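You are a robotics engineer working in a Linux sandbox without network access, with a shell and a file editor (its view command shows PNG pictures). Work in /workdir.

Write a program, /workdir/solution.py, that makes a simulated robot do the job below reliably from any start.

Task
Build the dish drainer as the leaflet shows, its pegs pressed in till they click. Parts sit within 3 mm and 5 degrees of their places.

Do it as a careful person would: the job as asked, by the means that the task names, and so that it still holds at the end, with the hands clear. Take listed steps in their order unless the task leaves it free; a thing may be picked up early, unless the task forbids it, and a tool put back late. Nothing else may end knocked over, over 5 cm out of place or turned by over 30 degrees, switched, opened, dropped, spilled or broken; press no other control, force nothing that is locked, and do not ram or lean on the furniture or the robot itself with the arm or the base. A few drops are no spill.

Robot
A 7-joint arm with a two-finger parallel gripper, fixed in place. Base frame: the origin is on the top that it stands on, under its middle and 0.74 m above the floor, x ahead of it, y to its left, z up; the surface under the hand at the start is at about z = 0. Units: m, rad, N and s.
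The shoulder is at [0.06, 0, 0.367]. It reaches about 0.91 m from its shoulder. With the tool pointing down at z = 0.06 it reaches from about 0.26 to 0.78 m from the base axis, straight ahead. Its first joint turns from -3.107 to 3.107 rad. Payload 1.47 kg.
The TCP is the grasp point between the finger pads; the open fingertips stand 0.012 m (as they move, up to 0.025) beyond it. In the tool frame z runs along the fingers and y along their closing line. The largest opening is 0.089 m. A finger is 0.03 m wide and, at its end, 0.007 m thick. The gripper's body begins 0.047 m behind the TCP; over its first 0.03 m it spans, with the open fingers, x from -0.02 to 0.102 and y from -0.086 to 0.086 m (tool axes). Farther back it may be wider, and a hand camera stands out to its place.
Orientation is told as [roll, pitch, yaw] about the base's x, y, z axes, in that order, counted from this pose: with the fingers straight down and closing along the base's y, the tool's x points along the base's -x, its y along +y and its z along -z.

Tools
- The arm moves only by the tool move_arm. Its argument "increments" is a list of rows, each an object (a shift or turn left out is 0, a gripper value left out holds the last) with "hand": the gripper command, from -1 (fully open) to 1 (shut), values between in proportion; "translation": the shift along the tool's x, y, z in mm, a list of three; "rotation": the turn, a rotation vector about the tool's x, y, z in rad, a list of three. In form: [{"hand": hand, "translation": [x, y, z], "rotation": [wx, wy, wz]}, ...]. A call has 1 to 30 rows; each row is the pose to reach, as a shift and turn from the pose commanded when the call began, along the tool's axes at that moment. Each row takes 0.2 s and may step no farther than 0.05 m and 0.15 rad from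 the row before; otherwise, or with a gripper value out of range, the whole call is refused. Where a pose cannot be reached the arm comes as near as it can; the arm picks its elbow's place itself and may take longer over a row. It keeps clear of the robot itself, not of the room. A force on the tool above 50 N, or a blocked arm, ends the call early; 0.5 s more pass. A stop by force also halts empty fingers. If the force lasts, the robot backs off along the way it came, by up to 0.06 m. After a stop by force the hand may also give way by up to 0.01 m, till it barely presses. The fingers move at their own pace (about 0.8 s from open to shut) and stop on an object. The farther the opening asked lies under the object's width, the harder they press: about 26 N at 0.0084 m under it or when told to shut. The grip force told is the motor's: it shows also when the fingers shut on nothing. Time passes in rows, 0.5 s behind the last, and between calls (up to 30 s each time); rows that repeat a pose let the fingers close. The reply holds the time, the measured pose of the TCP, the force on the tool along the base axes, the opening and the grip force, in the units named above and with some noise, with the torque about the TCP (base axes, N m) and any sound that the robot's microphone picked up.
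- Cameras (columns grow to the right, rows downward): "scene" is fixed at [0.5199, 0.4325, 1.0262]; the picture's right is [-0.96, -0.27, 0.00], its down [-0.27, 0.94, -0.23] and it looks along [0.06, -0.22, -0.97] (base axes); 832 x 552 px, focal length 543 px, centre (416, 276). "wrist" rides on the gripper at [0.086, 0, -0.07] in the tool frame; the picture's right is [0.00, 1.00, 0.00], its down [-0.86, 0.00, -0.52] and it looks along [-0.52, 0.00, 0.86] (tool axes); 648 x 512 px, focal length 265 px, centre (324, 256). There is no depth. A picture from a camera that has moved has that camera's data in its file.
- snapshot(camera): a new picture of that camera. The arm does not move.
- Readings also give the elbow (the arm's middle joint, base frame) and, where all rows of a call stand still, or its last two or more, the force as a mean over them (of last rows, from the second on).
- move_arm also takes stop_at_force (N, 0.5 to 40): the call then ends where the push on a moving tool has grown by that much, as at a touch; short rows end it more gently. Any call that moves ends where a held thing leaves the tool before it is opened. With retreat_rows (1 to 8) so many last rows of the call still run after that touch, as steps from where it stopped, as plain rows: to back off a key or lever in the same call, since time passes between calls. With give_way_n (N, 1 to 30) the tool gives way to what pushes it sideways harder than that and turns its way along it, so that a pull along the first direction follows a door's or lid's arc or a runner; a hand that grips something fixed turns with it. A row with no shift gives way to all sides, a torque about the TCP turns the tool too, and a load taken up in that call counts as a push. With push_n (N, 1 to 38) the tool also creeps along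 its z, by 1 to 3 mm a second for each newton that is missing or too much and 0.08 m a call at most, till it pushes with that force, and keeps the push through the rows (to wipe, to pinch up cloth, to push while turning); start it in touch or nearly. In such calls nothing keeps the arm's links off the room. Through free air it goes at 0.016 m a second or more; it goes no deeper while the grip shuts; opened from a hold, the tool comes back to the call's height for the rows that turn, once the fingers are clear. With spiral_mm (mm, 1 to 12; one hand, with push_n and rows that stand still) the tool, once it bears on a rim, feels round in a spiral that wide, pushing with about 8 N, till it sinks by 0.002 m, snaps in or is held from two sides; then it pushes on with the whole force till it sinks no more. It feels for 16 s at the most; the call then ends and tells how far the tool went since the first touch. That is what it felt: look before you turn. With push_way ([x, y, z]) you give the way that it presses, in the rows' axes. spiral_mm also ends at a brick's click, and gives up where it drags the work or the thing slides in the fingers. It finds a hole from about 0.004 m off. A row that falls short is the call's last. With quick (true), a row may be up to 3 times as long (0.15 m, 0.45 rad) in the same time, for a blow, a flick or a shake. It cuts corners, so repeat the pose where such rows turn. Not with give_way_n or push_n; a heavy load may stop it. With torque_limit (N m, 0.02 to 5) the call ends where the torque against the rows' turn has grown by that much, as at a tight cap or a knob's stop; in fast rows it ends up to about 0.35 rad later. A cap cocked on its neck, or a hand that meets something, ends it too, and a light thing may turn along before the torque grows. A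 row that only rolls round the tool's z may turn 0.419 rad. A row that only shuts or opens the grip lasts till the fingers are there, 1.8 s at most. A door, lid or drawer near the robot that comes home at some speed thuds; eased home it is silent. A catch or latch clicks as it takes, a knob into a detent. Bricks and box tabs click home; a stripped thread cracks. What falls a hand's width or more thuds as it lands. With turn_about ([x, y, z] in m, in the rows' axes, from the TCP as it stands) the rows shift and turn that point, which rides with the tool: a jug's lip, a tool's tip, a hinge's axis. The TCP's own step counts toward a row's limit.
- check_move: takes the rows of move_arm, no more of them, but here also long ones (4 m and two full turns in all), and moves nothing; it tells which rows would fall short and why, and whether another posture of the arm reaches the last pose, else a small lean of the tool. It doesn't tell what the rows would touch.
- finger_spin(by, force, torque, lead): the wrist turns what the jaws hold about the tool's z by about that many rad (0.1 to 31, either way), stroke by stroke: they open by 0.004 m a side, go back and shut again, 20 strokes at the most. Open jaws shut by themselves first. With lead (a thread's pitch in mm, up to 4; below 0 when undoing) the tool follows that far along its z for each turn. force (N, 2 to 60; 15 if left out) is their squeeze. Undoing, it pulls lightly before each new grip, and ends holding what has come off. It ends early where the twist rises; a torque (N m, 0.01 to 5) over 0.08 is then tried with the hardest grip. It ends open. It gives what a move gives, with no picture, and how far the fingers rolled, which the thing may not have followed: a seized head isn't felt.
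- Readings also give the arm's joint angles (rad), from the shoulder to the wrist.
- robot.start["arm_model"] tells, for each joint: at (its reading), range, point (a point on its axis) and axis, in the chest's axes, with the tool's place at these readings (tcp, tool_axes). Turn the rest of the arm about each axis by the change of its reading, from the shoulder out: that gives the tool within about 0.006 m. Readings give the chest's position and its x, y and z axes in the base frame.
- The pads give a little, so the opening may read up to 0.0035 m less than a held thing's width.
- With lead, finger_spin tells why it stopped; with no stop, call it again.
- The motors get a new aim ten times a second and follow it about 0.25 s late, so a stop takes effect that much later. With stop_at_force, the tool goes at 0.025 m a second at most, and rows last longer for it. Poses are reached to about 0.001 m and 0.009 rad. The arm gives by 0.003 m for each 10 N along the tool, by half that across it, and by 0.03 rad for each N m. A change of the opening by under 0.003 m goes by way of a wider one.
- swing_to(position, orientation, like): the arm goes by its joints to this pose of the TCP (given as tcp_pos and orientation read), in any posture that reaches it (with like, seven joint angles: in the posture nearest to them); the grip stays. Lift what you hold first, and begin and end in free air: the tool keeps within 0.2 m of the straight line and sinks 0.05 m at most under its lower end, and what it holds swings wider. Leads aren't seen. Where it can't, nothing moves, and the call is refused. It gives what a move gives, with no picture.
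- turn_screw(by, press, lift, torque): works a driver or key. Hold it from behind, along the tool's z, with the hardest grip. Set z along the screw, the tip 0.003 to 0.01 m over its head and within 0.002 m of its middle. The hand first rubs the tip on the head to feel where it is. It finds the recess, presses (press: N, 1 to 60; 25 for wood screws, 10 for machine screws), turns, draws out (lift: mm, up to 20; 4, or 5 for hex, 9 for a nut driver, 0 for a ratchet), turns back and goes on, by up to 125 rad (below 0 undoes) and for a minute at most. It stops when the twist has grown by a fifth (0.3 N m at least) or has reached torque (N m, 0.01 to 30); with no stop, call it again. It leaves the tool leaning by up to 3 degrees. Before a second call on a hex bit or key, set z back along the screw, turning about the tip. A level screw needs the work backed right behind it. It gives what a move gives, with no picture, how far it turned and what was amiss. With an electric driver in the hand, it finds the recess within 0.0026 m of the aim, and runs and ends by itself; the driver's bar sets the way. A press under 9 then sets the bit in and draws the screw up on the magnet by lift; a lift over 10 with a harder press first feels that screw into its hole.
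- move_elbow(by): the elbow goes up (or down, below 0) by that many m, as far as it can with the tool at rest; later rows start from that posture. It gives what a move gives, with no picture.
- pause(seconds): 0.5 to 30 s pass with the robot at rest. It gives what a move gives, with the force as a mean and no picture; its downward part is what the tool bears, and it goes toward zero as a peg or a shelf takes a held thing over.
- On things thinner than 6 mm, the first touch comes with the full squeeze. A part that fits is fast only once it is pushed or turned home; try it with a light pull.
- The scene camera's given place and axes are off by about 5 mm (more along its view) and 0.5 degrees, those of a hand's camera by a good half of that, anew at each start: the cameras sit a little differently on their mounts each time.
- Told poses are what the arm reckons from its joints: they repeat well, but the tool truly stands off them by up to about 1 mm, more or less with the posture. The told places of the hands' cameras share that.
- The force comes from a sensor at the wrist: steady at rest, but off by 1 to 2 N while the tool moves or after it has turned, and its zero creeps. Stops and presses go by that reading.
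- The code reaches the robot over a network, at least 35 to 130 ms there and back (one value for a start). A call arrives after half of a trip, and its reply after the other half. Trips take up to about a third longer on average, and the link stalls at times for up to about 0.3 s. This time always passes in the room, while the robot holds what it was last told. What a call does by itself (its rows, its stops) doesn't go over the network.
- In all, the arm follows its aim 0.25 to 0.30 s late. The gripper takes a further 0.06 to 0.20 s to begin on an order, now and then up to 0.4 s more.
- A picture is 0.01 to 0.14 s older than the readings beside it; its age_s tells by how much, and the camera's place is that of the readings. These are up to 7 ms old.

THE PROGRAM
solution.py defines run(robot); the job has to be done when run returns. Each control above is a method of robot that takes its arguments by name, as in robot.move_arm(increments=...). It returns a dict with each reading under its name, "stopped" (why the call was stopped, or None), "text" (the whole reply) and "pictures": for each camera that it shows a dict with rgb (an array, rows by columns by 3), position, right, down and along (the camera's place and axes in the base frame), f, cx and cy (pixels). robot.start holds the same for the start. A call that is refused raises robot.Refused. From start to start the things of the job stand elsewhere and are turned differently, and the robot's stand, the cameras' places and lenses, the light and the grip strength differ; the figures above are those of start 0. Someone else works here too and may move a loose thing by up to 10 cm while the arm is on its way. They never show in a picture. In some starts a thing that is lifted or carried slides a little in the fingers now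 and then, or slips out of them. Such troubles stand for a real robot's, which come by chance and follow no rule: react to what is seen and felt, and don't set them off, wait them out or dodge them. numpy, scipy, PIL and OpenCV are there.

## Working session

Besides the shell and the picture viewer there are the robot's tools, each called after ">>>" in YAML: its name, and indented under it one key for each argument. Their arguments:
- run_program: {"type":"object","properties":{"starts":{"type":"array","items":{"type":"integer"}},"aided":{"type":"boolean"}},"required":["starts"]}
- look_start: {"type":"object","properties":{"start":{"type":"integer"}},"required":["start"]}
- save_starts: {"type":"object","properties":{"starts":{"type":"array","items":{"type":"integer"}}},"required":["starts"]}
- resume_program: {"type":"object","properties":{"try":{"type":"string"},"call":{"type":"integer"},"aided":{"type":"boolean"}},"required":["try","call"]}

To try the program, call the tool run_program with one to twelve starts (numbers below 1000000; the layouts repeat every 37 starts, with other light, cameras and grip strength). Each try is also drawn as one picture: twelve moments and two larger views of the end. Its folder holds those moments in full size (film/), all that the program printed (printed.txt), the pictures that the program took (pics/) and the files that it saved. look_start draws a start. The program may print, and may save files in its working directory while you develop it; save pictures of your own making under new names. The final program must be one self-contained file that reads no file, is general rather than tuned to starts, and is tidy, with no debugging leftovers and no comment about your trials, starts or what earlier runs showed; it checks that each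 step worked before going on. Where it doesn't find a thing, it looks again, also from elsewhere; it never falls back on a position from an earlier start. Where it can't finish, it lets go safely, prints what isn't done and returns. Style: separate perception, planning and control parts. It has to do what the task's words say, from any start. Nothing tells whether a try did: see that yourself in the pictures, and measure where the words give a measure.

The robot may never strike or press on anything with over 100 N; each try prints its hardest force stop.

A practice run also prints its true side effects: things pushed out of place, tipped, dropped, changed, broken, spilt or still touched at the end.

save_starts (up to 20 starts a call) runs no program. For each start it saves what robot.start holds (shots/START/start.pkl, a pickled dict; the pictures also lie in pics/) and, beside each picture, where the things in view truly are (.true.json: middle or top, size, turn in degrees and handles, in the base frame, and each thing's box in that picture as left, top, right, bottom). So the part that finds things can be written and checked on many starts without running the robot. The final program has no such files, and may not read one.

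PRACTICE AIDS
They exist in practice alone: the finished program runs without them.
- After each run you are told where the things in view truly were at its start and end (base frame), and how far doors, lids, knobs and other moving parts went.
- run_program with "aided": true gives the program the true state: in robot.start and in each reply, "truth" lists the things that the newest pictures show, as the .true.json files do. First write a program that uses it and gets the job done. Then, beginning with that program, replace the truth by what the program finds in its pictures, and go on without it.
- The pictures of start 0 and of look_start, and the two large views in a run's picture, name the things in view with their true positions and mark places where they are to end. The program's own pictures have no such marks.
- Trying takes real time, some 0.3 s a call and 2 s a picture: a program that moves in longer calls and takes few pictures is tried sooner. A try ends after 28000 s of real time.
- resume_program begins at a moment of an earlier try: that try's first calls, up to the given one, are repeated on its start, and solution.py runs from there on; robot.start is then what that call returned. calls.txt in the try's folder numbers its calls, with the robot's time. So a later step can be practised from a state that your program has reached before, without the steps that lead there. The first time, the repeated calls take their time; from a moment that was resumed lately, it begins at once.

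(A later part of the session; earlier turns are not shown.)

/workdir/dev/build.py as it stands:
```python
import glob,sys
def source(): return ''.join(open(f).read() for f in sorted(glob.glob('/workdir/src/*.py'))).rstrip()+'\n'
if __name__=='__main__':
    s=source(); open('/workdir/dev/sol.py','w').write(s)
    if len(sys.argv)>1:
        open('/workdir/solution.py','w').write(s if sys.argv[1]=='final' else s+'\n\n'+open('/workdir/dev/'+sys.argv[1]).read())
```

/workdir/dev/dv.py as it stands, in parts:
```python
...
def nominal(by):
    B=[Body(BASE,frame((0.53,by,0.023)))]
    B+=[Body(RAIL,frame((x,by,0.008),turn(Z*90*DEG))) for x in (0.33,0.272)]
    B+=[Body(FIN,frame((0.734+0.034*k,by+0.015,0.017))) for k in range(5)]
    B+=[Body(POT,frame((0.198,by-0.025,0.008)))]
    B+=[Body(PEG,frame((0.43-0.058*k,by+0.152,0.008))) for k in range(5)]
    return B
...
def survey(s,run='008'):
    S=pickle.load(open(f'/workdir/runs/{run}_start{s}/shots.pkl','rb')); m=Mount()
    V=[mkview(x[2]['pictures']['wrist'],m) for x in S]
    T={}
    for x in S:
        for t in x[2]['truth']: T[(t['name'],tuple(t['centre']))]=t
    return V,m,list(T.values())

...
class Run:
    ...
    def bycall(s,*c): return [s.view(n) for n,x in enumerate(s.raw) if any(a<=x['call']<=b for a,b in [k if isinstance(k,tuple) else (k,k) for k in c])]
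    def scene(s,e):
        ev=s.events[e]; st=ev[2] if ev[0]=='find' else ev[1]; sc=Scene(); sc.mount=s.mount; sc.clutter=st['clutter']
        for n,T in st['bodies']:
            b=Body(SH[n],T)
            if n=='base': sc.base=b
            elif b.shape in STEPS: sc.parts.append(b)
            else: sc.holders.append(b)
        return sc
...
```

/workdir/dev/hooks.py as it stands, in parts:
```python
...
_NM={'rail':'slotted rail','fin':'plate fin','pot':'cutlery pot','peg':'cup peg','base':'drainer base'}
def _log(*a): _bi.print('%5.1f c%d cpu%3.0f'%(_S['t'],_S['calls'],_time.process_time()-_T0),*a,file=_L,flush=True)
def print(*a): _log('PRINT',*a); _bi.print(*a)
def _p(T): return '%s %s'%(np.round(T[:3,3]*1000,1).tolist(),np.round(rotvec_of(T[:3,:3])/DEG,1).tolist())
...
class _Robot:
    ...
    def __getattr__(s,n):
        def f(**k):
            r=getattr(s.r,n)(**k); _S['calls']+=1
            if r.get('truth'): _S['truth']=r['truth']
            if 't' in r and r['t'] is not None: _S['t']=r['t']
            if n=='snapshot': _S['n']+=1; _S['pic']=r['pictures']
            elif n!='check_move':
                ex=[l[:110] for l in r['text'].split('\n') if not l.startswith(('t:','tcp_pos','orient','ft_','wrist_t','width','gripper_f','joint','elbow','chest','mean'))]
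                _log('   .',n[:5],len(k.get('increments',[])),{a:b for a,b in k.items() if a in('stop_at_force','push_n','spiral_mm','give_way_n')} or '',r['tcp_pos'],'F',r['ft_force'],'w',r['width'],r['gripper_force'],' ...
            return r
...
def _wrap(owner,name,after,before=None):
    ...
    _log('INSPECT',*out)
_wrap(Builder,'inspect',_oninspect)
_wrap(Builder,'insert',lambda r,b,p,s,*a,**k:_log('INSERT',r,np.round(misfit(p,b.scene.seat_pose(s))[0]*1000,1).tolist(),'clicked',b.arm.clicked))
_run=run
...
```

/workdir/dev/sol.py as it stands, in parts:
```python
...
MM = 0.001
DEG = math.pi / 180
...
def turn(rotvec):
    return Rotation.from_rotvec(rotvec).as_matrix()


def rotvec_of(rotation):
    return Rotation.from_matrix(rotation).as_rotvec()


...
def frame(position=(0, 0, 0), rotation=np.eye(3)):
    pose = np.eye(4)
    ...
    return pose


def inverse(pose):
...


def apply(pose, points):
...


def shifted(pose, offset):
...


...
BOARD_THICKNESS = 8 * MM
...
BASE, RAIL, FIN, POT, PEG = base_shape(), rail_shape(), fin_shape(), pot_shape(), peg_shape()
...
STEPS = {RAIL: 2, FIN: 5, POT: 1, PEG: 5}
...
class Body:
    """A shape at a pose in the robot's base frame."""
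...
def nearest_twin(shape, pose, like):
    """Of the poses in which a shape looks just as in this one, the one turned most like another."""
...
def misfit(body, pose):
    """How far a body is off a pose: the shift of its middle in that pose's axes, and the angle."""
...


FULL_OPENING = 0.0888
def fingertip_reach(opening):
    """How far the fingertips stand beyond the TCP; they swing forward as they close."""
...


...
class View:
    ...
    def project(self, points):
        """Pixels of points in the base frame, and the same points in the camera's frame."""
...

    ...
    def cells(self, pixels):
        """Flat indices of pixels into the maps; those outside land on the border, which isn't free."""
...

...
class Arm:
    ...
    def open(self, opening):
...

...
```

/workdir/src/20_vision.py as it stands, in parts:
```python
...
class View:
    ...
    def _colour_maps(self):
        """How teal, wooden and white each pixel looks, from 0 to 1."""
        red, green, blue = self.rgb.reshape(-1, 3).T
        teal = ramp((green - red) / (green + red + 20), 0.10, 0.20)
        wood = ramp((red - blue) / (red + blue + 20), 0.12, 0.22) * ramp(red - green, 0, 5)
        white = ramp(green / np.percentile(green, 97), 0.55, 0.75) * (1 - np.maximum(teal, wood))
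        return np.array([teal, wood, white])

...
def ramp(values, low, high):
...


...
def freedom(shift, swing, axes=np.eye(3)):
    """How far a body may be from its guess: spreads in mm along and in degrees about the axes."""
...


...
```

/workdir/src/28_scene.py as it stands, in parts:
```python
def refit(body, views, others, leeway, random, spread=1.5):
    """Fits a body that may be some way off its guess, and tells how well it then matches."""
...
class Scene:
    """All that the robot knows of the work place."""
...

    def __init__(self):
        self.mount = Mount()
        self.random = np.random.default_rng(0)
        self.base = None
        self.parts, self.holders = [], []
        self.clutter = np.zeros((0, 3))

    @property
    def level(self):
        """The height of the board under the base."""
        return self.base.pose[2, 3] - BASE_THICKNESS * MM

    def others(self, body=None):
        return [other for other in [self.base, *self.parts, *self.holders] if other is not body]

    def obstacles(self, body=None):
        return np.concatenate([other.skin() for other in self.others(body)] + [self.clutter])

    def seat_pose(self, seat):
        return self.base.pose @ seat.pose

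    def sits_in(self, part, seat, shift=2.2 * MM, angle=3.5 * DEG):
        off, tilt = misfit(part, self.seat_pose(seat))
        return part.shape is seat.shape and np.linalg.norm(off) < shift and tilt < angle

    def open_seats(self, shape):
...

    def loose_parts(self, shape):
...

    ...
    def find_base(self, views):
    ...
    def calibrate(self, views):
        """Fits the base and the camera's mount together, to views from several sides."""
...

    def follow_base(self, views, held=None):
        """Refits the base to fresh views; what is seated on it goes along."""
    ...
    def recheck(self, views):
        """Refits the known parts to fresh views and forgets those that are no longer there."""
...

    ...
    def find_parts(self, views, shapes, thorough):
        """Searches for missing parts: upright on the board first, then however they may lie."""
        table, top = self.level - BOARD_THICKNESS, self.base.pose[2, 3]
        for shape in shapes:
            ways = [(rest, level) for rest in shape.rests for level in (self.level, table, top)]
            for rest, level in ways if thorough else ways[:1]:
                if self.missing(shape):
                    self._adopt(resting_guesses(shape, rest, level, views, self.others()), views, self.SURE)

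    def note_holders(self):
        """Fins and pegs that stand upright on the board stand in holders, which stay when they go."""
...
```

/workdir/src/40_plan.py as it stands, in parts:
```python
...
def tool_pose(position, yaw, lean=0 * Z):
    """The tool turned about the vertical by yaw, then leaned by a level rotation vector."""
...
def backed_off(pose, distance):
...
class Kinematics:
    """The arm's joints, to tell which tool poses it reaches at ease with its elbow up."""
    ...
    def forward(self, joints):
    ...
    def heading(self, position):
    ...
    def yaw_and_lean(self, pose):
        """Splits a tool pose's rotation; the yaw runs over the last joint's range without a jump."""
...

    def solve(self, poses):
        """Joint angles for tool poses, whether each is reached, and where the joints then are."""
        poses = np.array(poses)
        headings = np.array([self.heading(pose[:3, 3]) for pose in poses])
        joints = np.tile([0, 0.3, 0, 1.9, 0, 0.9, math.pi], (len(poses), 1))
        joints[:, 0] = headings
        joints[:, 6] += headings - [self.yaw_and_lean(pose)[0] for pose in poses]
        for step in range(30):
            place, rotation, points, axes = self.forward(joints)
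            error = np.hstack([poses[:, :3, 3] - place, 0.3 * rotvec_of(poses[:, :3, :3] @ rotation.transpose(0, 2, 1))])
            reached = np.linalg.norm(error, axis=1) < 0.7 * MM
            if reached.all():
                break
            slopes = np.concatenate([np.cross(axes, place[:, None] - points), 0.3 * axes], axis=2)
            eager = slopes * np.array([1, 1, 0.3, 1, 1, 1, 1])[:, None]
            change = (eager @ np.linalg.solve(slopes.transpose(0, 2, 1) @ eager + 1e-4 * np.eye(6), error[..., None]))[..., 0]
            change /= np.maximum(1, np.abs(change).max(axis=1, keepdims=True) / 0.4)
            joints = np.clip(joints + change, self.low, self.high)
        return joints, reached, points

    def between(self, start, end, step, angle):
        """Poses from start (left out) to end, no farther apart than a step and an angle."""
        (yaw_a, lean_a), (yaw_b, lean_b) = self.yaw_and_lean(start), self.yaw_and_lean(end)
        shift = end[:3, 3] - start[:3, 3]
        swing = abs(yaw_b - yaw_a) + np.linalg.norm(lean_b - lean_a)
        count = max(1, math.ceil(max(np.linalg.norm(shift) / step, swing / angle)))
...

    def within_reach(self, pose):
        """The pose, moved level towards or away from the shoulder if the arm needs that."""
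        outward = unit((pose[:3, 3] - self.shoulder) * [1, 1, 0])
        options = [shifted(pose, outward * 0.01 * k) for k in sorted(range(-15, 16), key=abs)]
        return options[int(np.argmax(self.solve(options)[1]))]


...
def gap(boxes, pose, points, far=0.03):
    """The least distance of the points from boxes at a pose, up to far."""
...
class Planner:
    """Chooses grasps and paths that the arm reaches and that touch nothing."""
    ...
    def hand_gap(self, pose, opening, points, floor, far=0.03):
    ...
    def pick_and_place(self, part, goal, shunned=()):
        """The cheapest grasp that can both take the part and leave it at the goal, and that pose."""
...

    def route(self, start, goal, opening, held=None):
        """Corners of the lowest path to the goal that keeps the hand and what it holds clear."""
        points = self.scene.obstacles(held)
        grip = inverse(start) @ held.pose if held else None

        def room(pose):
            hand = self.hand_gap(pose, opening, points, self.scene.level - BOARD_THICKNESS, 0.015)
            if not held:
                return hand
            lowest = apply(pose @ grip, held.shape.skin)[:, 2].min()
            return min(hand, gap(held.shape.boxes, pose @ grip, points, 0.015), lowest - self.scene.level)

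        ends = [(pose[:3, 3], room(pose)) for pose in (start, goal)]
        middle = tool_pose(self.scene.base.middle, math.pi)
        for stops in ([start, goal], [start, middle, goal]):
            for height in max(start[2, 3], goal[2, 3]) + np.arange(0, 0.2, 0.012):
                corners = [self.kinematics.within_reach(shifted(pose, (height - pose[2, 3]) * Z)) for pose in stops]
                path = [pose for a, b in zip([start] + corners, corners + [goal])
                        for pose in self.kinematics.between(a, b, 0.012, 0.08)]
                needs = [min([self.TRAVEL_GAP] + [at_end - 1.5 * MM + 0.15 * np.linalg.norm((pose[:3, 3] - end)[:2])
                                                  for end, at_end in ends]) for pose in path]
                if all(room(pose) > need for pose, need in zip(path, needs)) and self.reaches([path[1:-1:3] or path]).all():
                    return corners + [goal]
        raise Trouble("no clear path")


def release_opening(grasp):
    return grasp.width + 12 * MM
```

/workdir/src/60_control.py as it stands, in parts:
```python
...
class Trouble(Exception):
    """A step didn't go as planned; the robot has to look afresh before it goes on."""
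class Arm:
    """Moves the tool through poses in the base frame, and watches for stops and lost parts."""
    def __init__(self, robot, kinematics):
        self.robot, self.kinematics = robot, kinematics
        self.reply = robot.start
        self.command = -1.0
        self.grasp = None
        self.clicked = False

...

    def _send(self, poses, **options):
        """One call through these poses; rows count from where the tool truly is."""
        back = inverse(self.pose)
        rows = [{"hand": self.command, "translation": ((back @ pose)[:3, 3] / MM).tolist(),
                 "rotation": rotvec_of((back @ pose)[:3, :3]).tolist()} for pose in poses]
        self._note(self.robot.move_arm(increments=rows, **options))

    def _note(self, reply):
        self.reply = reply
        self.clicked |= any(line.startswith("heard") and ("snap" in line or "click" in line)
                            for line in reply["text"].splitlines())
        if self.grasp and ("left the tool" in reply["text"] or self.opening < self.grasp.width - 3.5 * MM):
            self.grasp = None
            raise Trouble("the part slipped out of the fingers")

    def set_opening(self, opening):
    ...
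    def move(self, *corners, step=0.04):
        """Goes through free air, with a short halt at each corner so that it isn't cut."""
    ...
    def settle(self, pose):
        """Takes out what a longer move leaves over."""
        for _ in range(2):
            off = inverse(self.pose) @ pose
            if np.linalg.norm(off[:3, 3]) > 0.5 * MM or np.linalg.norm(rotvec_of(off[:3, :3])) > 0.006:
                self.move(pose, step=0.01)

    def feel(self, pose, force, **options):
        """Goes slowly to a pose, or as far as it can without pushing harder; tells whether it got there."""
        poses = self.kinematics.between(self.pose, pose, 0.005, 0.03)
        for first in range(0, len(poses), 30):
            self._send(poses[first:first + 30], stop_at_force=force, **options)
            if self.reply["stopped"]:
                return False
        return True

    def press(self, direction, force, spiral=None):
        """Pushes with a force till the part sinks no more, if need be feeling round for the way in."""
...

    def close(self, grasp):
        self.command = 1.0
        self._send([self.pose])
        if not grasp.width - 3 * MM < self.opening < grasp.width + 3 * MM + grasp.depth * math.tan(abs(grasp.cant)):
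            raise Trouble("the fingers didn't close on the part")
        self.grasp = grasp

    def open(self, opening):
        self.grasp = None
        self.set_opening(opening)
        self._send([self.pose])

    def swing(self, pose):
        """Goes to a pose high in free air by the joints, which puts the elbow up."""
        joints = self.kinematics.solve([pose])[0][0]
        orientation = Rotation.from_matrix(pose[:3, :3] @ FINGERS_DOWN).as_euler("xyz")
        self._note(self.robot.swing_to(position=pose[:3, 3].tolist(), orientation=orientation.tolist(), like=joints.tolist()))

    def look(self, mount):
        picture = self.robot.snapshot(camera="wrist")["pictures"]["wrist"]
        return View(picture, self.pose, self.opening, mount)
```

View /tmp/a.jpg

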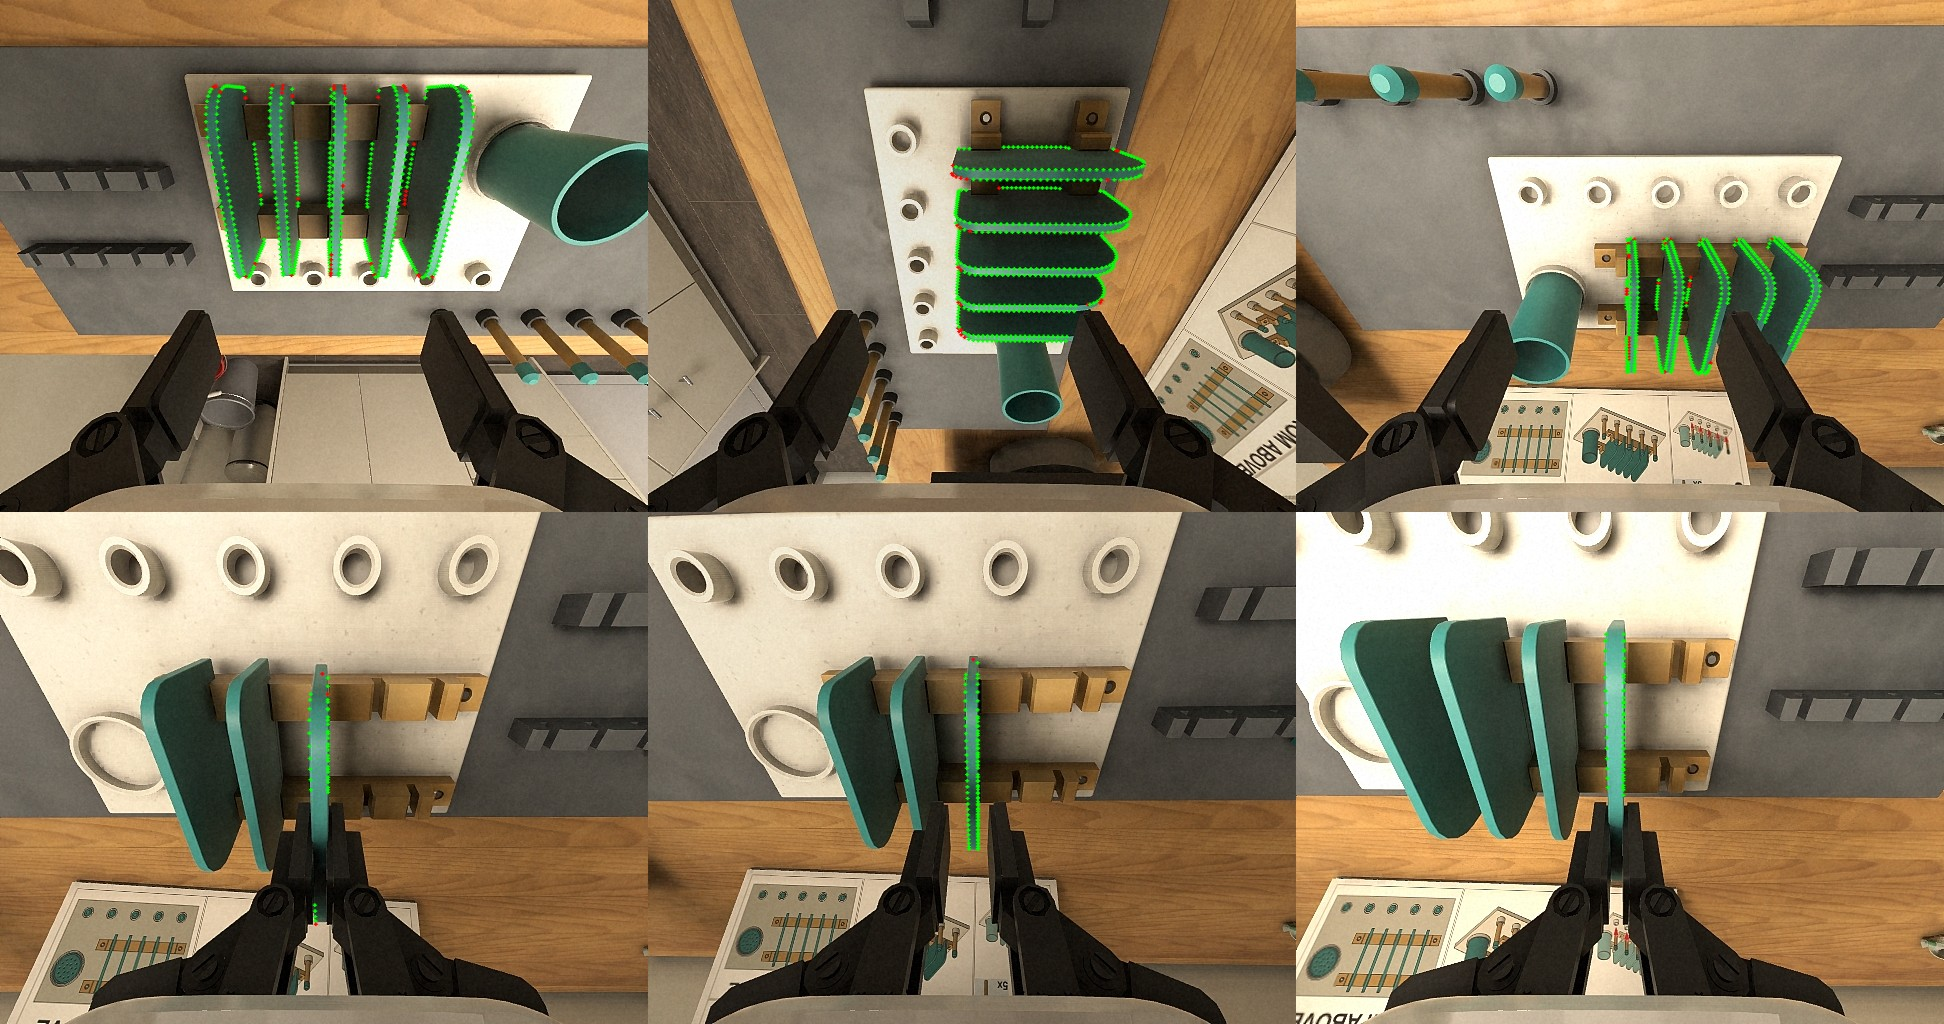

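```bash
cd /workdir/runs; for s in 1 5 12 3; do echo == $s; cut -c1-200 007_start$s/log.txt | head -42 | grep -v '^$' | head -14; done; sed -n 1,200p ../dev/exp1.py | grep -n 'snap\|print' | head
```

```text
== 1
grip 15.7 [0.3297, 0.08, 0.0392] 0.0221 27.4 []
lift 16.6 [0.3296, 0.0803, 0.0687] 0.0221 27.4 []
    truth slotted rail [0.33, 0.08, 0.052] -90.0 0 rel [ 0.3 -0.4 16.7]
over 22.4 [0.5708, 0.0089, 0.0689] 0.0221 27.8 []
    truth slotted rail [0.57, 0.009, 0.051] 0.0 0 rel [-0.8 -0.1 17.9]
down 24.4 [0.5703, 0.0088, 0.0542] 0.0221 27.6 ['stopped in row 6: the force on the tool changed by as much a']
grip 25.7 [0.5702, 0.0091, 0.0541] 0.0405 0.0 []
grip 37.0 [0.2719, 0.1143, 0.0394] 0.0221 27.6 []
lift 37.8 [0.2713, 0.1139, 0.0684] 0.0221 27.8 []
    truth slotted rail [0.271, 0.08, 0.051] -90.0 0 rel [34.   0.4 17.3]
over 43.9 [0.5358, 0.0891, 0.0673] 0.0221 27.6 []
    truth slotted rail [0.57, 0.089, 0.046] 0.0 1 rel [34.2 -0.1 21.4]
down 45.7 [0.5357, 0.0886, 0.0579] 0.0221 27.7 ['stopped in row 6: the force on the tool changed by as much a']
grip 46.9 [0.5355, 0.089, 0.0576] 0.0396 0.1 []
== 5
grip 16.6 [0.3301, 0.0302, 0.0389] 0.022 20.8 []
lift 17.5 [0.3298, 0.0301, 0.0691] 0.022 20.8 []
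    truth slotted rail [0.329, 0.03, 0.052] -90.0 0 rel [ 0.1  0.8 17.1]
over 23.9 [0.5704, -0.0412, 0.0676] 0.022 20.9 []
    truth slotted rail [0.57, -0.041, 0.051] 0.0 0 rel [-0.3 -0.2 16.6]
down 26.1 [0.5703, -0.0416, 0.0538] 0.022 21.4 ['stopped in row 6: the force on the tool changed by as much a']
grip 27.3 [0.5699, -0.0411, 0.0541] 0.0395 0.0 []
grip 39.0 [0.2713, 0.0647, 0.0382] 0.022 21.3 []
lift 40.1 [0.2712, 0.0639, 0.0685] 0.022 21.0 []
    truth slotted rail [0.271, 0.029, 0.052] -90.0 0 rel [34.9  0.2 16.4]
over 46.8 [0.536, 0.0393, 0.0685] 0.022 20.6 []
    truth slotted rail [0.57, 0.039, 0.05] 0.0 2 rel [34.   0.2 18.6]
down 48.9 [0.5354, 0.0386, 0.0537] 0.022 21.0 ['stopped in row 6: the force on the tool changed by as much a']
grip 50.2 [0.5354, 0.04, 0.0536] 0.0395 0.1 []
== 12
grip 16.5 [0.3301, -0.0203, 0.0396] 0.0221 28.3 []
lift 17.4 [0.3294, -0.0201, 0.0689] 0.0221 28.2 []
    truth slotted rail [0.33, -0.02, 0.052] -90.0 0 rel [-0.1 -0.6 16.9]
over 23.3 [0.57, -0.091, 0.0682] 0.0221 27.7 []
    truth slotted rail [0.569, -0.091, 0.05] 0.0 0 rel [-1.1 -0.1 18.2]
down 25.4 [0.5709, -0.0915, 0.0546] 0.0221 28.2 ['stopped in row 6: the force on the tool changed by as much a']
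grip 26.7 [0.5698, -0.0909, 0.0545] 0.0403 0.1 []
grip 37.6 [0.271, 0.0148, 0.0403] 0.0221 28.0 []
lift 38.5 [0.2704, 0.015, 0.0701] 0.0221 28.0 []
    truth slotted rail [0.271, -0.02, 0.052] -90.0 0 rel [35.1 -0.7 17.9]
over 44.8 [0.5351, -0.0103, 0.0679] 0.0221 27.6 []
    truth slotted rail [0.57, -0.01, 0.05] 0.0 0 rel [34.9 -0.4 17.8]
down 46.8 [0.535, -0.0117, 0.0551] 0.0221 27.0 ['stopped in row 6: the force on the tool changed by as much a']
grip 47.8 [0.535, -0.0104, 0.0549] 0.0403 0.1 []
== 3
grip 14.8 [0.3301, 0.0294, 0.0391] 0.022 28.1 []
lift 15.6 [0.3298, 0.0299, 0.0692] 0.0172 1.8 []
    truth slotted rail [0.331, 0.031, 0.022] -90.0 0 rel [-1.  -1.3 47.2]
EVENT 16.7 [0.3305, 0.03, 0.0701] 0.0 21.6 ['stopped in row 1: the held thing left the tool; the commande']
over 21.7 [0.5696, -0.0411, 0.0667] 0.0 21.6 []
    truth slotted rail [0.331, 0.031, 0.022] -90.0 0 rel [-238.4  -72.2   45.7]
down 23.7 [0.5698, -0.0411, 0.0474] 0.0 22.1 []
grip 24.9 [0.57, -0.0414, 0.0472] 0.04 0.0 []
EVENT 33.0 [0.2716, 0.0637, 0.0903] 0.04 0.1 ['stops so far: 1', "stopped in row 2: the arm was blocked (arm near the robot's "]
grip 34.4 [0.2715, 0.0637, 0.0903] 0.0 23.0 ['stops so far: 1']
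lift 35.2 [0.2716, 0.0637, 0.1201] 0.0 22.6 ['stops so far: 1']
    truth slotted rail [0.272, 0.03, 0.022] -90.0 0 rel [34.1 -0.5 98. ]
over 41.5 [0.5365, 0.0393, 0.068] 0.0 22.8 ['stops so far: 1']
    truth slotted rail [0.331, 0.031, 0.022] -90.0 0 rel [-205.4    8.9   46.4]
13:        print(n,r['t'],r['tcp_pos'],r['width'],r['gripper_force'],extra,file=out,flush=True)
16:        r=a.snap(name=name); p,R=a.meas(); r=a.snap('scene') if not any(t['name']==name and np.linalg.norm(np.array(t['centre'])-p)<0.075 for t in r['truth']) else r
18:        for t in c[:1]: print('    truth',name,t['centre'],t['yaw'],t['tilt'],'rel',np.round((np.array(t['centre'])-p)@R*1000,1),file=out,flush=True)
54:    go([0.5,by,0.25],pose(90)); a.snap()
```

```bash
cd /workdir/runs; python3 - <<'E'
import re,glob,numpy as np
for f in sorted(glob.glob('007_*/log.txt')):
    L=open(f).read().split('\n'); out=[]; prev=None
    for i,l in enumerate(L):
        if l.startswith('    truth'):
            m=re.match(r'\s+truth (\S+ \S+) \[.*?\] (\S+) (\S+) rel \[(.*)\]',l)
            if not m: continue
            rel=np.array([float(x) for x in m[4].split()]); tag=L[i-1].split()[0]
            if tag=='lift': prev=(rel,m[3])
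            elif tag=='over' and prev is not None:
                d=rel-prev[0]
                if np.linalg.norm(d)>2.0 and np.linalg.norm(d)<50: out.append('%s%s t%s>%s'%(m[1].split()[1],np.round(d,1).tolist(),prev[1],m[3]))
    print(f[4:12],*out)
E
grep -A1 'lift\|over' 007_start1/log.txt | grep truth | cut -c11-90
```

```text
start1/l rail[0.2, -0.5, 4.1] t0>1 fin[0.1, 0.7, 5.4] t1>1
start10/
start11/
start12/ fin[-0.3, 0.8, 3.0] t0>0 fin[0.3, -6.8, 1.2] t21>6
start13/
start14/
start16/
start3/l
start4/l peg[-1.8, 1.5, 1.3] t0>1
start5/l rail[-0.9, 0.0, 2.2] t0>2
start8/l
start9/l
slotted rail [0.33, 0.08, 0.052] -90.0 0 rel [ 0.3 -0.4 16.7]
slotted rail [0.57, 0.009, 0.051] 0.0 0 rel [-0.8 -0.1 17.9]
slotted rail [0.271, 0.08, 0.051] -90.0 0 rel [34.   0.4 17.3]
slotted rail [0.57, 0.089, 0.046] 0.0 1 rel [34.2 -0.1 21.4]
plate fin [0.734, 0.095, 0.079] 180.0 1 rel [ 0.3 -0.3 40.4]
plate fin [0.502, 0.049, 0.088] 180.0 1 rel [ 0.4  0.4 45.8]
plate fin [0.767, 0.095, 0.078] 180.0 0 rel [ 0.8  0.4 43. ]
plate fin [0.536, 0.049, 0.09] 180.0 0 rel [ 0.6  0.  43.7]
plate fin [0.803, 0.095, 0.079] 180.0 7 rel [ 0.3  1.2 49.5]
plate fin [0.572, 0.049, 0.088] -180.0 0 rel [ 0.1  0.6 49.3]
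plate fin [0.847, 0.095, 0.078] 180.0 18 rel [-0.5 -0.4 53.1]
plate fin [0.604, 0.049, 0.087] 180.0 1 rel [-0.3  0.2 53. ]
plate fin [0.883, 0.095, 0.079] 180.0 26 rel [ 0.6  0.  50.1]
plate fin [0.639, 0.047, 0.089] 180.0 1 rel [ 1.5  0.6 49.9]
cutlery pot [0.198, 0.056, 0.09] 180.0 0 rel [15.2  0.1 28.8]
cutlery pot [0.421, 0.042, 0.09] -90.0 0 rel [16.3 -0.  28.9]
cup peg [0.43, 0.232, 0.094] -180.0 1 rel [-0.8 -0.2 38.8]
cup peg [0.646, 0.154, 0.09] -180.0 1 rel [-0.9 -0.2 39.1]
cup peg [0.372, 0.232, 0.094] -180.0 0 rel [ 1.6  0.5 38. ]
cup peg [0.588, 0.154, 0.09] -180.0 0 rel [ 1.9 -0.1 38.5]
cup peg [0.315, 0.232, 0.095] -180.0 0 rel [ 0.5 -0.3 38. ]
cup peg [0.53, 0.154, 0.09] -180.0 0 rel [-0.8  0.  39.4]
cup peg [0.256, 0.232, 0.094] -180.0 0 rel [ 0.5  0.2 38.5]
cup peg [0.472, 0.153, 0.089] 180.0 0 rel [-0.6  0.4 38.9]
cup peg [0.198, 0.233, 0.094] -180.0 0 rel [10.6 -0.5 36.9]
cup peg [0.413, 0.156, 0.09] -180.0 1 rel [10.3 -0.1 36.7]
```

```bash
cd /workdir/dev; cat > /tmp/t2.py <<'E'
from dv import *
def stats(v,B):
    out=[]
    base=B[0]
    pts=apply(base.pose,np.array([(x,y,-0.015) for x in np.linspace(-.14,.14,15) for y in (0.115,0.125)]))
    c=v.cells(v.project(pts)[0]); c=c[v.free[c]]
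    rgb=v.rgb.reshape(-1,3)
    r,g,b=rgb.T; grey=(rgb.max(1)-rgb.min(1)<0.2*rgb.max(1))&(rgb.max(1)<245)&(g>50)&v.free
    m=np.median(rgb[grey]/g[grey,None],axis=0)
    return (np.median(rgb[c],axis=0) if len(c) else None),m
for s in (2,7,15,20,24,27,28,43):
    V,m,T=survey(s); by=[t for t in T if t['name']=='drainer base'][0]['centre'][1]; B=nominal(by)
    vals=[];ms=[]
    for v in V:
        a,mm=stats(v,B); ms.append(mm)
        for b in B:
            if b.shape is FIN:
                sp=apply(b.pose,FIN.spots); c=v.cells(v.project(sp)[0]); c=c[v.free[c]]
                x=v.rgb.reshape(-1,3)[c]/mm; vals+=list((x[:,1]-x[:,0])/(x[:,1]+x[:,0]+20))
    a,_=stats(V[1],B); ms=np.array(ms)
    print(s,np.round(a),np.round(ms[:,0].min(),2),np.round(ms[:,0].max(),2),np.round(ms[:,2].min(),2),np.round(ms[:,2].max(),2),np.round(np.percentile(vals,[2,10,50,90]),2))
R=Run('009_start0'); sc=R.scene(45); V=R.bycall((274,279))
for v in V:
    a,mm=stats(v,[sc.base]); vals=[]
    for b in sc.parts:
        if b.shape is FIN:
            sp=apply(b.pose,FIN.spots); c=v.cells(v.project(sp)[0]); c=c[v.free[c]]
            x=v.rgb.reshape(-1,3)[c]/mm; vals+=list((x[:,1]-x[:,0])/(x[:,1]+x[:,0]+20))
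    print(a,mm,np.round(np.percentile(vals,[2,10,50,90]),2))
E
./py /tmp/t2.py
```

```text
2 [108. 111. 115.] 1.0 1.03 0.95 1.01 [0.21 0.26 0.33 0.36]
7 [123. 127. 122.] 0.98 1.02 0.89 0.96 [0.22 0.27 0.32 0.35]
15 [100. 104. 103.] 0.97 1.01 0.91 0.99 [0.24 0.27 0.33 0.36]
20 [112. 114. 115.] 0.98 1.03 0.93 1.01 [0.21 0.27 0.33 0.36]
24 [143. 143. 137.] 1.0 1.03 0.9 0.96 [0.15 0.22 0.32 0.35]
27 [120. 124. 122.] 0.97 1.02 0.91 0.99 [0.22 0.27 0.33 0.35]
28 [111. 112. 106.] 1.0 1.03 0.88 0.94 [0.22 0.28 0.33 0.35]
43 [102. 107. 112.] 0.98 1.01 0.95 1.03 [0.21 0.28 0.34 0.36]
[141.3435 132.0594 118.59  ] [1.0609 1.     0.8956] [0.03 0.06 0.13 0.26]
[125.6713 117.912  105.2903] [1.0603 1.     0.8963] [0.06 0.1  0.19 0.25]
[140.0297 132.6565 119.1764] [1.0573 1.     0.9011] [0.04 0.06 0.2  0.3 ]
```

```bash
cd /workdir/src && python3 - <<'E'
import re
def sub(f,a,b):
    s=open(f).read(); assert s.count(a)==1,(f,a,s.count(a)); open(f,'w').write(s.replace(a,b))
sub('20_vision.py','''        red, green, blue = self.rgb.reshape(-1, 3).T
        teal = ramp((green - red) / (green + red + 20), 0.10, 0.20)
        wood = ramp((red - blue) / (red + blue + 20), 0.12, 0.22) * ramp(red - green, 0, 5)
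''','''        rgb = self.rgb.reshape(-1, 3)
        some = rgb[self.free][::7]
        top = some.max(axis=1)
        greys = np.vstack([some[(np.ptp(some, axis=1) < 0.2 * top) & (top > 50) & (top < 245)], np.ones((50, 3))])
        red, green, blue = (rgb / np.median(greys / greys[:, 1:2], axis=0)).T
        teal = ramp((green - red) / (green + red + 20), 0.045, 0.13)
        wood = ramp((red - blue) / (red + blue + 20), 0.10, 0.19) * ramp(red - green, 0, 5)
''')
sub('20_vision.py','''"""How teal, wooden and white each pixel looks, from 0 to 1."""''','''"""How teal, wooden and white each pixel looks, from 0 to 1, with the colour cast taken out."""''')
sub('40_plan.py','''    def solve(self, poses):
        """Joint angles for tool poses, whether each is reached, and where the joints then are."""
        poses = np.array(poses)
        headings = np.array([self.heading(pose[:3, 3]) for pose in poses])
        joints = np.tile([0, 0.3, 0, 1.9, 0, 0.9, math.pi], (len(poses), 1))
        joints[:, 0] = headings
        joints[:, 6] += headings - [self.yaw_and_lean(pose)[0] for pose in poses]
        for step in range(30):
''','''    def solve(self, poses, like=None):
        """Joint angles for tool poses, with the elbow up or like given ones, and whether each is reached."""
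        poses = np.array(poses)
        headings = np.array([self.heading(pose[:3, 3]) for pose in poses])
        joints = np.tile([0, 0.3, 0, 1.9, 0, 0.9, math.pi], (len(poses), 1))
        joints[:, 0] = headings
        joints[:, 6] += headings - [self.yaw_and_lean(pose)[0] for pose in poses]
        if like is not None:
            joints[:] = like
        for _ in range(30):
''')
sub('40_plan.py','''        return joints, reached, points
''','''        return joints, reached

    def swing(self, start, like, end):
        """The tool's poses while the joints go evenly from those at start to those at end."""
        joints = np.linspace(self.solve([start], like)[0][0], self.solve([end])[0][0], 40)
        return [frame(*pose) for pose in zip(*self.forward(joints)[:2])]
''')
s=open('40_plan.py').read()
i=s.index('    def route(self'); j=s.index('def release_opening')
s=s[:i]+'''    def _lowest_route(self, start, goal, room, crossing, via=()):
        """Corners of the lowest path (up, across, down) along which there is enough room."""
        kinematics = self.kinematics
        ends = [(pose[:3, 3], room(pose)) for pose in (start, goal)]

        def clear(pose):
            at_ends = [at_end - 1.5 * MM + 0.15 * np.linalg.norm((pose[:3, 3] - end)[:2]) for end, at_end in ends]
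            return room(pose) > min(self.TRAVEL_GAP, *at_ends)

        for height in max(start[2, 3], goal[2, 3]) + np.arange(0, 0.2, 0.012):
            corners = [kinematics.within_reach(shifted(pose, (height - pose[2, 3]) * Z)) for pose in (start, *via, goal)]
            if all(map(clear, kinematics.along([start, corners[0]]) + kinematics.along([corners[-1], goal]))):
                path = crossing(corners)
                if all(map(clear, path)) and kinematics.solve(path[::3] + corners[-1:])[1].all():
                    return corners
        return None

    def swing_route(self, start, joints, goal, opening):
        """Two poses over start and goal between which the empty hand can swing by the joints."""
        points = self.scene.obstacles()
        corners = self._lowest_route(start, goal, lambda pose: self.hand_gap(pose, opening, points, self.scene.table, 0.015),
                                     lambda ends: self.kinematics.swing(ends[0], joints, ends[1]))
        if not corners:
            raise Trouble("no clear path for the hand")
        return corners

    def carry_route(self, start, goal, opening, part):
        """Corners of a path of straight lines that keeps the hand and the part in it clear."""
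        points, grip = self.scene.obstacles(part), inverse(start) @ part.pose

        def room(pose):
            lowest = apply(pose @ grip, part.shape.skin)[:, 2].min()
            return min(self.hand_gap(pose, opening, points, self.scene.table, 0.015),
                       gap(part.shape.boxes, pose @ grip, points, 0.015), lowest - self.scene.level)

        for via in ([], [tool_pose(self.scene.base.middle, math.pi)]):
            corners = self._lowest_route(start, goal, room, self.kinematics.along, via)
            if corners:
                return corners
        raise Trouble(f"no clear path for the {part.shape.name}")


'''+s[j:]
s=s.replace('''    def within_reach(self, pose):''','''    def along(self, corners):
        return [pose for a, b in zip(corners, corners[1:]) for pose in self.between(a, b, 0.012, 0.08)]

    def within_reach(self, pose):''')
open('40_plan.py','w').write(s)

sub('28_scene.py','''    def others(self, body=None):''','''    @property
    def table(self):
        return self.level - BOARD_THICKNESS

    def others(self, body=None):''')
sub('28_scene.py','''        table, top = self.level - BOARD_THICKNESS, self.base.pose[2, 3]
''','')
sub('28_scene.py','(self.level, table, top)','(self.level, self.table, self.base.pose[2, 3])')
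sub('28_scene.py','shift=2.2 * MM, angle=3.5 * DEG','shift=2.6 * MM, angle=4.2 * DEG')

sub('60_control.py','''            if self.reply["stopped"]:
                return False
        return True
''','''            if self.reply["stopped"] or "out of reach" in self.reply["text"]:
                return False
        return True
''')
sub('60_control.py','''        """Takes out what a longer move leaves over."""
        for _ in range(2):
            off = inverse(self.pose) @ pose
            if np.linalg.norm(off[:3, 3]) > 0.5 * MM or np.linalg.norm(rotvec_of(off[:3, :3])) > 0.006:
                self.move(pose, step=0.01)
''','''        """Goes a short way, and takes out what the first move leaves over."""
        for _ in range(2):
            if np.linalg.norm((self.pose[:3, 3] - pose[:3, 3])[:2]) > 0.8 * MM or np.abs(self.pose - pose).max() > 0.01:
                self.move(pose, step=0.01)
''')
sub('60_control.py','''like=joints.tolist()))
''','''like=joints.tolist()))
        if self.reply["stopped"]:
            raise Trouble("the arm was stopped on its way")
''')
sub('60_control.py','''    def _send(self''','''    @property
    def widest(self):
        """The opening that the fingers have or are on their way to."""
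        return max(self.opening, (1 - self.command) / 2 * FULL_OPENING)

    def _send(self''')
E
cat > 80_job.py <<'E'
class Observer:
    """Takes the camera to where it sees the work, and keeps the scene up to date."""

    SAFE_HEIGHT = 0.38
    FIRST_LOOKS = [(0.58, 0.05), (0.45, 0.25), (0.45, -0.2), (0.42, 0.0), (0.68, 0.2), (0.66, -0.2)]
    # Viewpoints: the tool's offset from the base in m, its yaw, and its lean about x and y in degrees.
    SURVEY = [((0.22, 0.02, 0.19), 180, (0, -14)), ((0.21, 0.03, 0.17), 90, (0, -8)), ((0.0, -0.01, 0.17), 90, (-26, 0)),
              ((-0.17, 0.02, 0.22), 90, (0, 0)), ((-0.19, 0.03, 0.22), 180, (0, 0)), ((-0.17, 0.11, 0.22), 270, (0, 0)),
              ((0.02, 0.05, 0.17), 270, (26, 0)), ((0.02, 0.0, 0.18), 180, (0, 0))]
    INSPECTION = [((-0.04, 0.06, 0.17), 270, (0, 0)), ((0.06, 0.02, 0.17), 180, (0, 0)), ((0.05, 0.0, 0.17), 90, (0, 0))]

    def __init__(self, arm, scene, planner):
        self.arm, self.scene, self.planner = arm, scene, planner

    def look(self):
        return self.arm.look(self.scene.mount)

    def go_to(self, goal):
        """Takes the empty hand to a pose."""
        arm = self.arm
        over_start, over_goal = self.planner.swing_route(arm.pose, arm.reply["joint angles"], goal, arm.widest)
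        if np.abs(over_start - arm.pose).max() > 2 * MM or arm.orders_pending:
            arm.move(over_start)
        arm.swing(over_goal)
        if np.abs(over_goal - goal).max() > 2 * MM:
            arm.move(goal)

    def look_from(self, viewpoints):
        views = []
        self.arm.set_opening(FULL_OPENING)
        for offset, yaw, lean in viewpoints:
            pose = tool_pose(self.scene.base.middle + offset, yaw * DEG, np.array([*lean, 0]) * DEG)
            self.go_to(self.planner.kinematics.within_reach(pose))
            views.append(self.look())
        return views

    def first_survey(self):
        self.arm.move(shifted(self.arm.pose, max(0, self.SAFE_HEIGHT - self.arm.pose[2, 3]) * Z))
        views = []
        for place in self.FIRST_LOOKS:
            self.arm.swing(self.planner.kinematics.within_reach(tool_pose((*place, self.SAFE_HEIGHT - 0.04), math.pi)))
            views.append(self.look())
            if self.scene.find_base(views[-1:]):
                break
        else:
            raise Trouble("the base was not found")
        views += self.look_from(self.SURVEY)
        if not self.scene.calibrate(views):
            raise Trouble("the base could not be measured")
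        for thorough in (False, True):
            self.scene.find_parts(views, (PEG, POT, FIN, RAIL), thorough)
        self.scene.note_holders()

    def survey_again(self):
        views = self.look_from(self.SURVEY)
        self.scene.follow_base(views)
        self.scene.recheck(views)
        for thorough in (False, True):
            self.scene.find_parts(views, (PEG, POT, FIN, RAIL), thorough)

    def inspect(self):
        views = self.look_from(self.INSPECTION)
        self.scene.follow_base(views)
        self.scene.recheck(views)

    def check_placed(self, part, goal):
        """Looks at a part that was just let go, from beside it; tells whether it is about where it was left."""
        arm, scene = self.arm, self.scene
        aside = arm.pose[:3, 1] * [0.05, 0.05, 0] * np.sign(arm.pose[0, 1] + arm.pose[1, 1])
        self.go_to(self.planner.kinematics.within_reach(shifted(arm.pose, aside + 0.015 * Z)))
        views = [self.look()]
        scene.follow_base(views, part)
        part.pose = goal
        return refit(part, views, scene.others(part), freedom((0.7, 0.7, 2.5), 1.2), scene.random) > Scene.LIKELY


class Handler:
    """Takes a part, carries it and puts it in."""

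    def __init__(self, arm, scene, planner, observer):
        self.arm, self.scene, self.planner, self.observer = arm, scene, planner, observer
        self.failed_grips = []

    def take(self, part, grasp):
        """Looks at the part from close by, grips it and lifts it clear of its holder."""
        arm, scene = self.arm, self.scene
        arm.set_opening(grasp.opening)
        self.observer.go_to(backed_off(part.pose @ grasp.entry, grasp.depth + Planner.HOVER))
        before = Body(part.shape, part.pose)
        score = refit(part, [self.observer.look()], scene.others(part), freedom((2, 2, 0.7), (0.7, 0.7, 1.5)), scene.random)
        part.pose = nearest_twin(part.shape, part.pose, before.pose)
        if score < Scene.LIKELY or np.linalg.norm(part.middle - before.middle) > 8 * MM:
            raise Trouble(f"the {part.shape.name} is not where it was")
        target = part.pose @ grasp.entry
        self.failed_grips.append(target)
        arm.move(backed_off(target, grasp.depth + 6 * MM), step=0.01)
        if not arm.feel(target, 10):
            raise Trouble(f"the fingers were held up on their way to the {part.shape.name}")
        off = inverse(target) @ arm.pose
        arm.close(part, grasp, grasp.hold @ frame(off[:3, 3] * [1, 0, 1], turn(rotvec_of(off[:3, :3]) * Y)))
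        self.failed_grips.pop()
        arm.feel(shifted(arm.pose, 0.028 * Z), 35)

    def carry(self, goal):
        """Takes the held part to a pose."""
        arm = self.arm
        tool = arm.tool_for(goal)
        arm.move(*self.planner.carry_route(arm.pose, tool, arm.opening, arm.part), tool, step=0.03)

    def measure_in_hand(self):
        """Finds how the part has slid or turned between the pads."""
        arm, scene, part = self.arm, self.scene, self.arm.part
        views = [self.observer.look()]
        edge_on = part.shape is FIN and arm.grasp.width < 0.01
        leeway = freedom((0.5, 0.6, 2), 0.5, arm.pose[:3, :3]) if edge_on else freedom((2, 0.6, 4), (0.8, 4, 0.8), arm.pose[:3, :3])
        before = part.pose
        if refit(part, views, scene.others(part), leeway, scene.random) < Scene.LIKELY:
            part.pose = before
            raise Trouble(f"the {part.shape.name} can't be made out in the hand")
        part.pose = nearest_twin(part.shape, part.pose, before)
        arm.note_grip()
        scene.follow_base(views, part)

    def insert(self, seat, like):
        """Lines the held part up over its seat and feels it in; tells how far it stands above it."""
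        arm, scene, part = self.arm, self.scene, self.arm.part

        def over_seat(height):
            return shifted(nearest_twin(part.shape, scene.seat_pose(seat), like), height * Z)

        def height():
            return part.pose[2, 3] - over_seat(0)[2, 3]

        self.carry(over_seat(seat.entry + 14 * MM))
        self.measure_in_hand()
        arm.settle(arm.tool_for(over_seat(seat.entry + 4 * MM)))
        arm.clicked = False
        arm.feel(arm.tool_for(over_seat(-1 * MM)), 8)
        if height() > seat.entry - 6 * MM:
            arm.press(-Z, 10, spiral=4)
        if 1.5 * MM < height() < seat.entry - 6 * MM:
            arm.feel(arm.tool_for(over_seat(-6 * MM if part.shape is PEG else -2 * MM)), 20 if part.shape is PEG else 12)
        return height()

    def let_go(self):
        grasp = self.arm.grasp
        self.arm.open(release_opening(grasp))
        self.arm.move(backed_off(self.arm.pose, grasp.depth + Planner.HOVER), step=0.02)

    def press_home(self, peg, seat):
        """Presses on a peg's cap with the shut fingertips till it clicks."""
        arm = self.arm
        top = apply(self.scene.seat_pose(seat), Z * (PEG.bounds[0, 1, 2] + fingertip_reach(0)))
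        touch = tool_pose(top, self.planner.kinematics.yaw_and_lean(arm.pose)[0])
        arm.set_opening(0)
        self.observer.go_to(shifted(touch, 0.025 * Z))
        arm.settle(shifted(touch, 0.014 * Z))
        arm.feel(shifted(touch, -0.01 * Z), 28)
        arm.feel(shifted(touch, 0.035 * Z), 35)

    def seat(self, part, seat, grasp, goal):
        arm = self.arm
        self.take(part, grasp)
        for _ in range(3):
            if self.insert(seat, goal) < seat.entry - 6 * MM:
                break
            arm.feel(shifted(arm.pose, (seat.entry + 8 * MM) * Z), 35)
        else:
            raise Trouble(f"the {part.shape.name} doesn't go in")
        self.let_go()
        part.pose = goal
        if part.shape is PEG and not arm.clicked:
            self.press_home(part, seat)
        if not self.observer.check_placed(part, goal) or not self.scene.sits_in(part, seat):
            raise Trouble(f"the {part.shape.name} is not seated")

    def back_away(self):
        arm = self.arm
        if arm.part:
            arm.feel(shifted(arm.pose, -0.08 * Z), 6)
        arm.open(min(FULL_OPENING, arm.opening + 12 * MM))
        arm.feel(backed_off(arm.pose, 0.04), 25)


class Builder:
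    """Goes through the steps of the leaflet, and looks afresh whenever something goes amiss."""

    TRIES = 5

    def __init__(self, robot):
        kinematics = Kinematics(robot.start)
        self.arm, self.scene = Arm(robot, kinematics), Scene()
        self.planner = Planner(kinematics, self.scene)
        self.observer = Observer(self.arm, self.scene, self.planner)
        self.handler = Handler(self.arm, self.scene, self.planner, self.observer)
        self.troubles = dict.fromkeys(STEPS, 0)

    def next_step(self):
        return next((shape for shape in STEPS if self.scene.open_seats(shape) and self.troubles[shape] < self.TRIES), None)

    def seat_one(self, shape):
        """Seats the handiest loose part, in the open seat that is farthest from it."""
        scene = self.scene
        for part in sorted(scene.loose_parts(shape), key=lambda part: np.linalg.norm(part.middle - scene.base.middle)):
            for seat in sorted(scene.open_seats(shape), key=lambda seat: -np.linalg.norm(scene.seat_pose(seat)[:3, 3] - part.middle)):
                plan = self.planner.pick_and_place(part, scene.seat_pose(seat), self.handler.failed_grips)
                if plan:
                    return self.handler.seat(part, seat, *plan)
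        raise Trouble(f"no {shape.name} can be taken")

    def build(self):
        self.observer.first_survey()
        shaken = False
        while shape := self.next_step():
            try:
                if shaken:
                    self.handler.back_away()
                    self.observer.survey_again()
                    shaken = False
                    continue
                self.seat_one(shape)
                if not self.next_step():
                    self.observer.inspect()
            except Trouble as trouble:
                print(f"{shape.name}s: {trouble}")
                self.troubles[shape] += 1
                shaken = True


def run(robot):
    Builder(robot).build()
E
python3 - <<'E'
def sub(f,a,b):
    s=open(f).read(); assert s.count(a)==1,(f,a,s.count(a)); open(f,'w').write(s.replace(a,b))
f='/workdir/src/60_control.py'
sub(f,'''        self.command = -1.0
        self.grasp = None
''','''        self.command = self.sent = -1.0
        self.part = self.grasp = self.hold = None
''')
sub(f,'''        self._note(self.robot.move_arm(increments=rows, **options))''','''        self.sent = self.command
        self._note(self.robot.move_arm(increments=rows, **options))''')
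sub(f,'''        if self.grasp and ("left the tool" in reply["text"] or self.opening < self.grasp.width - 3.5 * MM):
            self.grasp = None
            raise Trouble("the part slipped out of the fingers")
''','''        if self.part:
            self.part.pose = self.pose @ inverse(self.hold)
            if "left the tool" in reply["text"] or self.opening < self.grasp.width - 3.5 * MM:
                self.part = None
                raise Trouble("it slipped out of the fingers")

    def note_grip(self):
        self.hold = inverse(self.part.pose) @ self.pose

    def tool_for(self, pose):
        """Where the tool is when the held part is at a pose."""
        return pose @ self.hold
''')
sub(f,'''    def _send(self''','''    @property
    def orders_pending(self):
        return self.command != self.sent

    def _send(self''')
sub(f,'def close(self, grasp):','def close(self, part, grasp, hold):')
sub(f,'''        self.grasp = grasp
''','''        self.part, self.grasp, self.hold = part, grasp, hold
''')
sub(f,'''    def open(self, opening):
        self.grasp = None
''','''    def open(self, opening):
        self.part = None
''')
f='/workdir/dev/hooks.py'
sub(f,'''ex=[l[:110] for l in''','''ex=[l.replace('the force on the tool changed by as much as was asked','FORCE').split('; the commanded')[0][:150] for l in''')
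sub(f,"""'q',[round(x,2) for x in r['joint angles'][2:]]""","""'q3',r['joint angles'][2]""")
sub(f,"'chest','mean'))]","'chest','mean')) and l]")
sub(f,"_wrap(Builder,'inspect',_oninspect)","_wrap(Observer,'inspect',_oninspect)")
sub(f,"""_wrap(Builder,'insert',lambda r,b,p,s,*a,**k:_log('INSERT',r,np.round(misfit(p,b.scene.seat_pose(s))[0]*1000,1).tolist(),'clicked',b.arm.clicked))""",
"""_wrap(Handler,'insert',lambda r,b,s,*a,**k:_log('INSERT',s.shape.name,np.round(misfit(b.arm.part,b.scene.seat_pose(s))[0]*1000,1).tolist(),'clicked' if b.arm.clicked else ''))
def _onobs(v,o):
    if o.scene.base is None: return
    for t in _S['truth']:
        c=[b for b in o.scene.others() if _NM.get(b.shape.name)==t['name']]
        if c and t['name']!='drainer base' and not o.arm.part:
            d=min(np.linalg.norm(b.middle-t['centre']) for b in c); k=(t['name'],tuple(t['centre']))
            if d>0.009 and k not in _S: _S[k]=1; _log('TRUTH elsewhere',t['name'],t['centre'],t['yaw'],t['tilt'])
_wrap(Observer,'look',_onobs)""")
sub(f,"""def print(*a): _log('PRINT',*a); _bi.print(*a)""","""def print(*a): _log('PRINT',*a)""")
E
cat > /workdir/dev/sm.py <<'E'
"""summary of a batch: python sm.py 010"""
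import sys,glob,re
for d in sorted(glob.glob(f'/workdir/runs/{sys.argv[1]}_*'),key=lambda d:int(d.split('start')[1])):
    try: L=open(d+'/log.txt').read().split('\n')
    except OSError: print(d,'no log'); continue
    print('==',d.split('_')[-1],[l for l in L if l.endswith('END')])
    n=0
    for l in L:
        if re.search('PRINT|NOPLAN|TRUTH|leant|blocked|out of reach|Error|thud|pop|FOUND e\d+ \{.+\}|stops so',l):
            n+=1
            if n<=int(sys.argv[2]) if len(sys.argv)>2 else 12: print('  ',re.sub(r'cpu *\d+ ','',l)[:210])
E
cd /workdir/dev && ./py build.py hooks.py && ./py -c "import sol" && python3 -V
```

```text
Python 3.13.15
```

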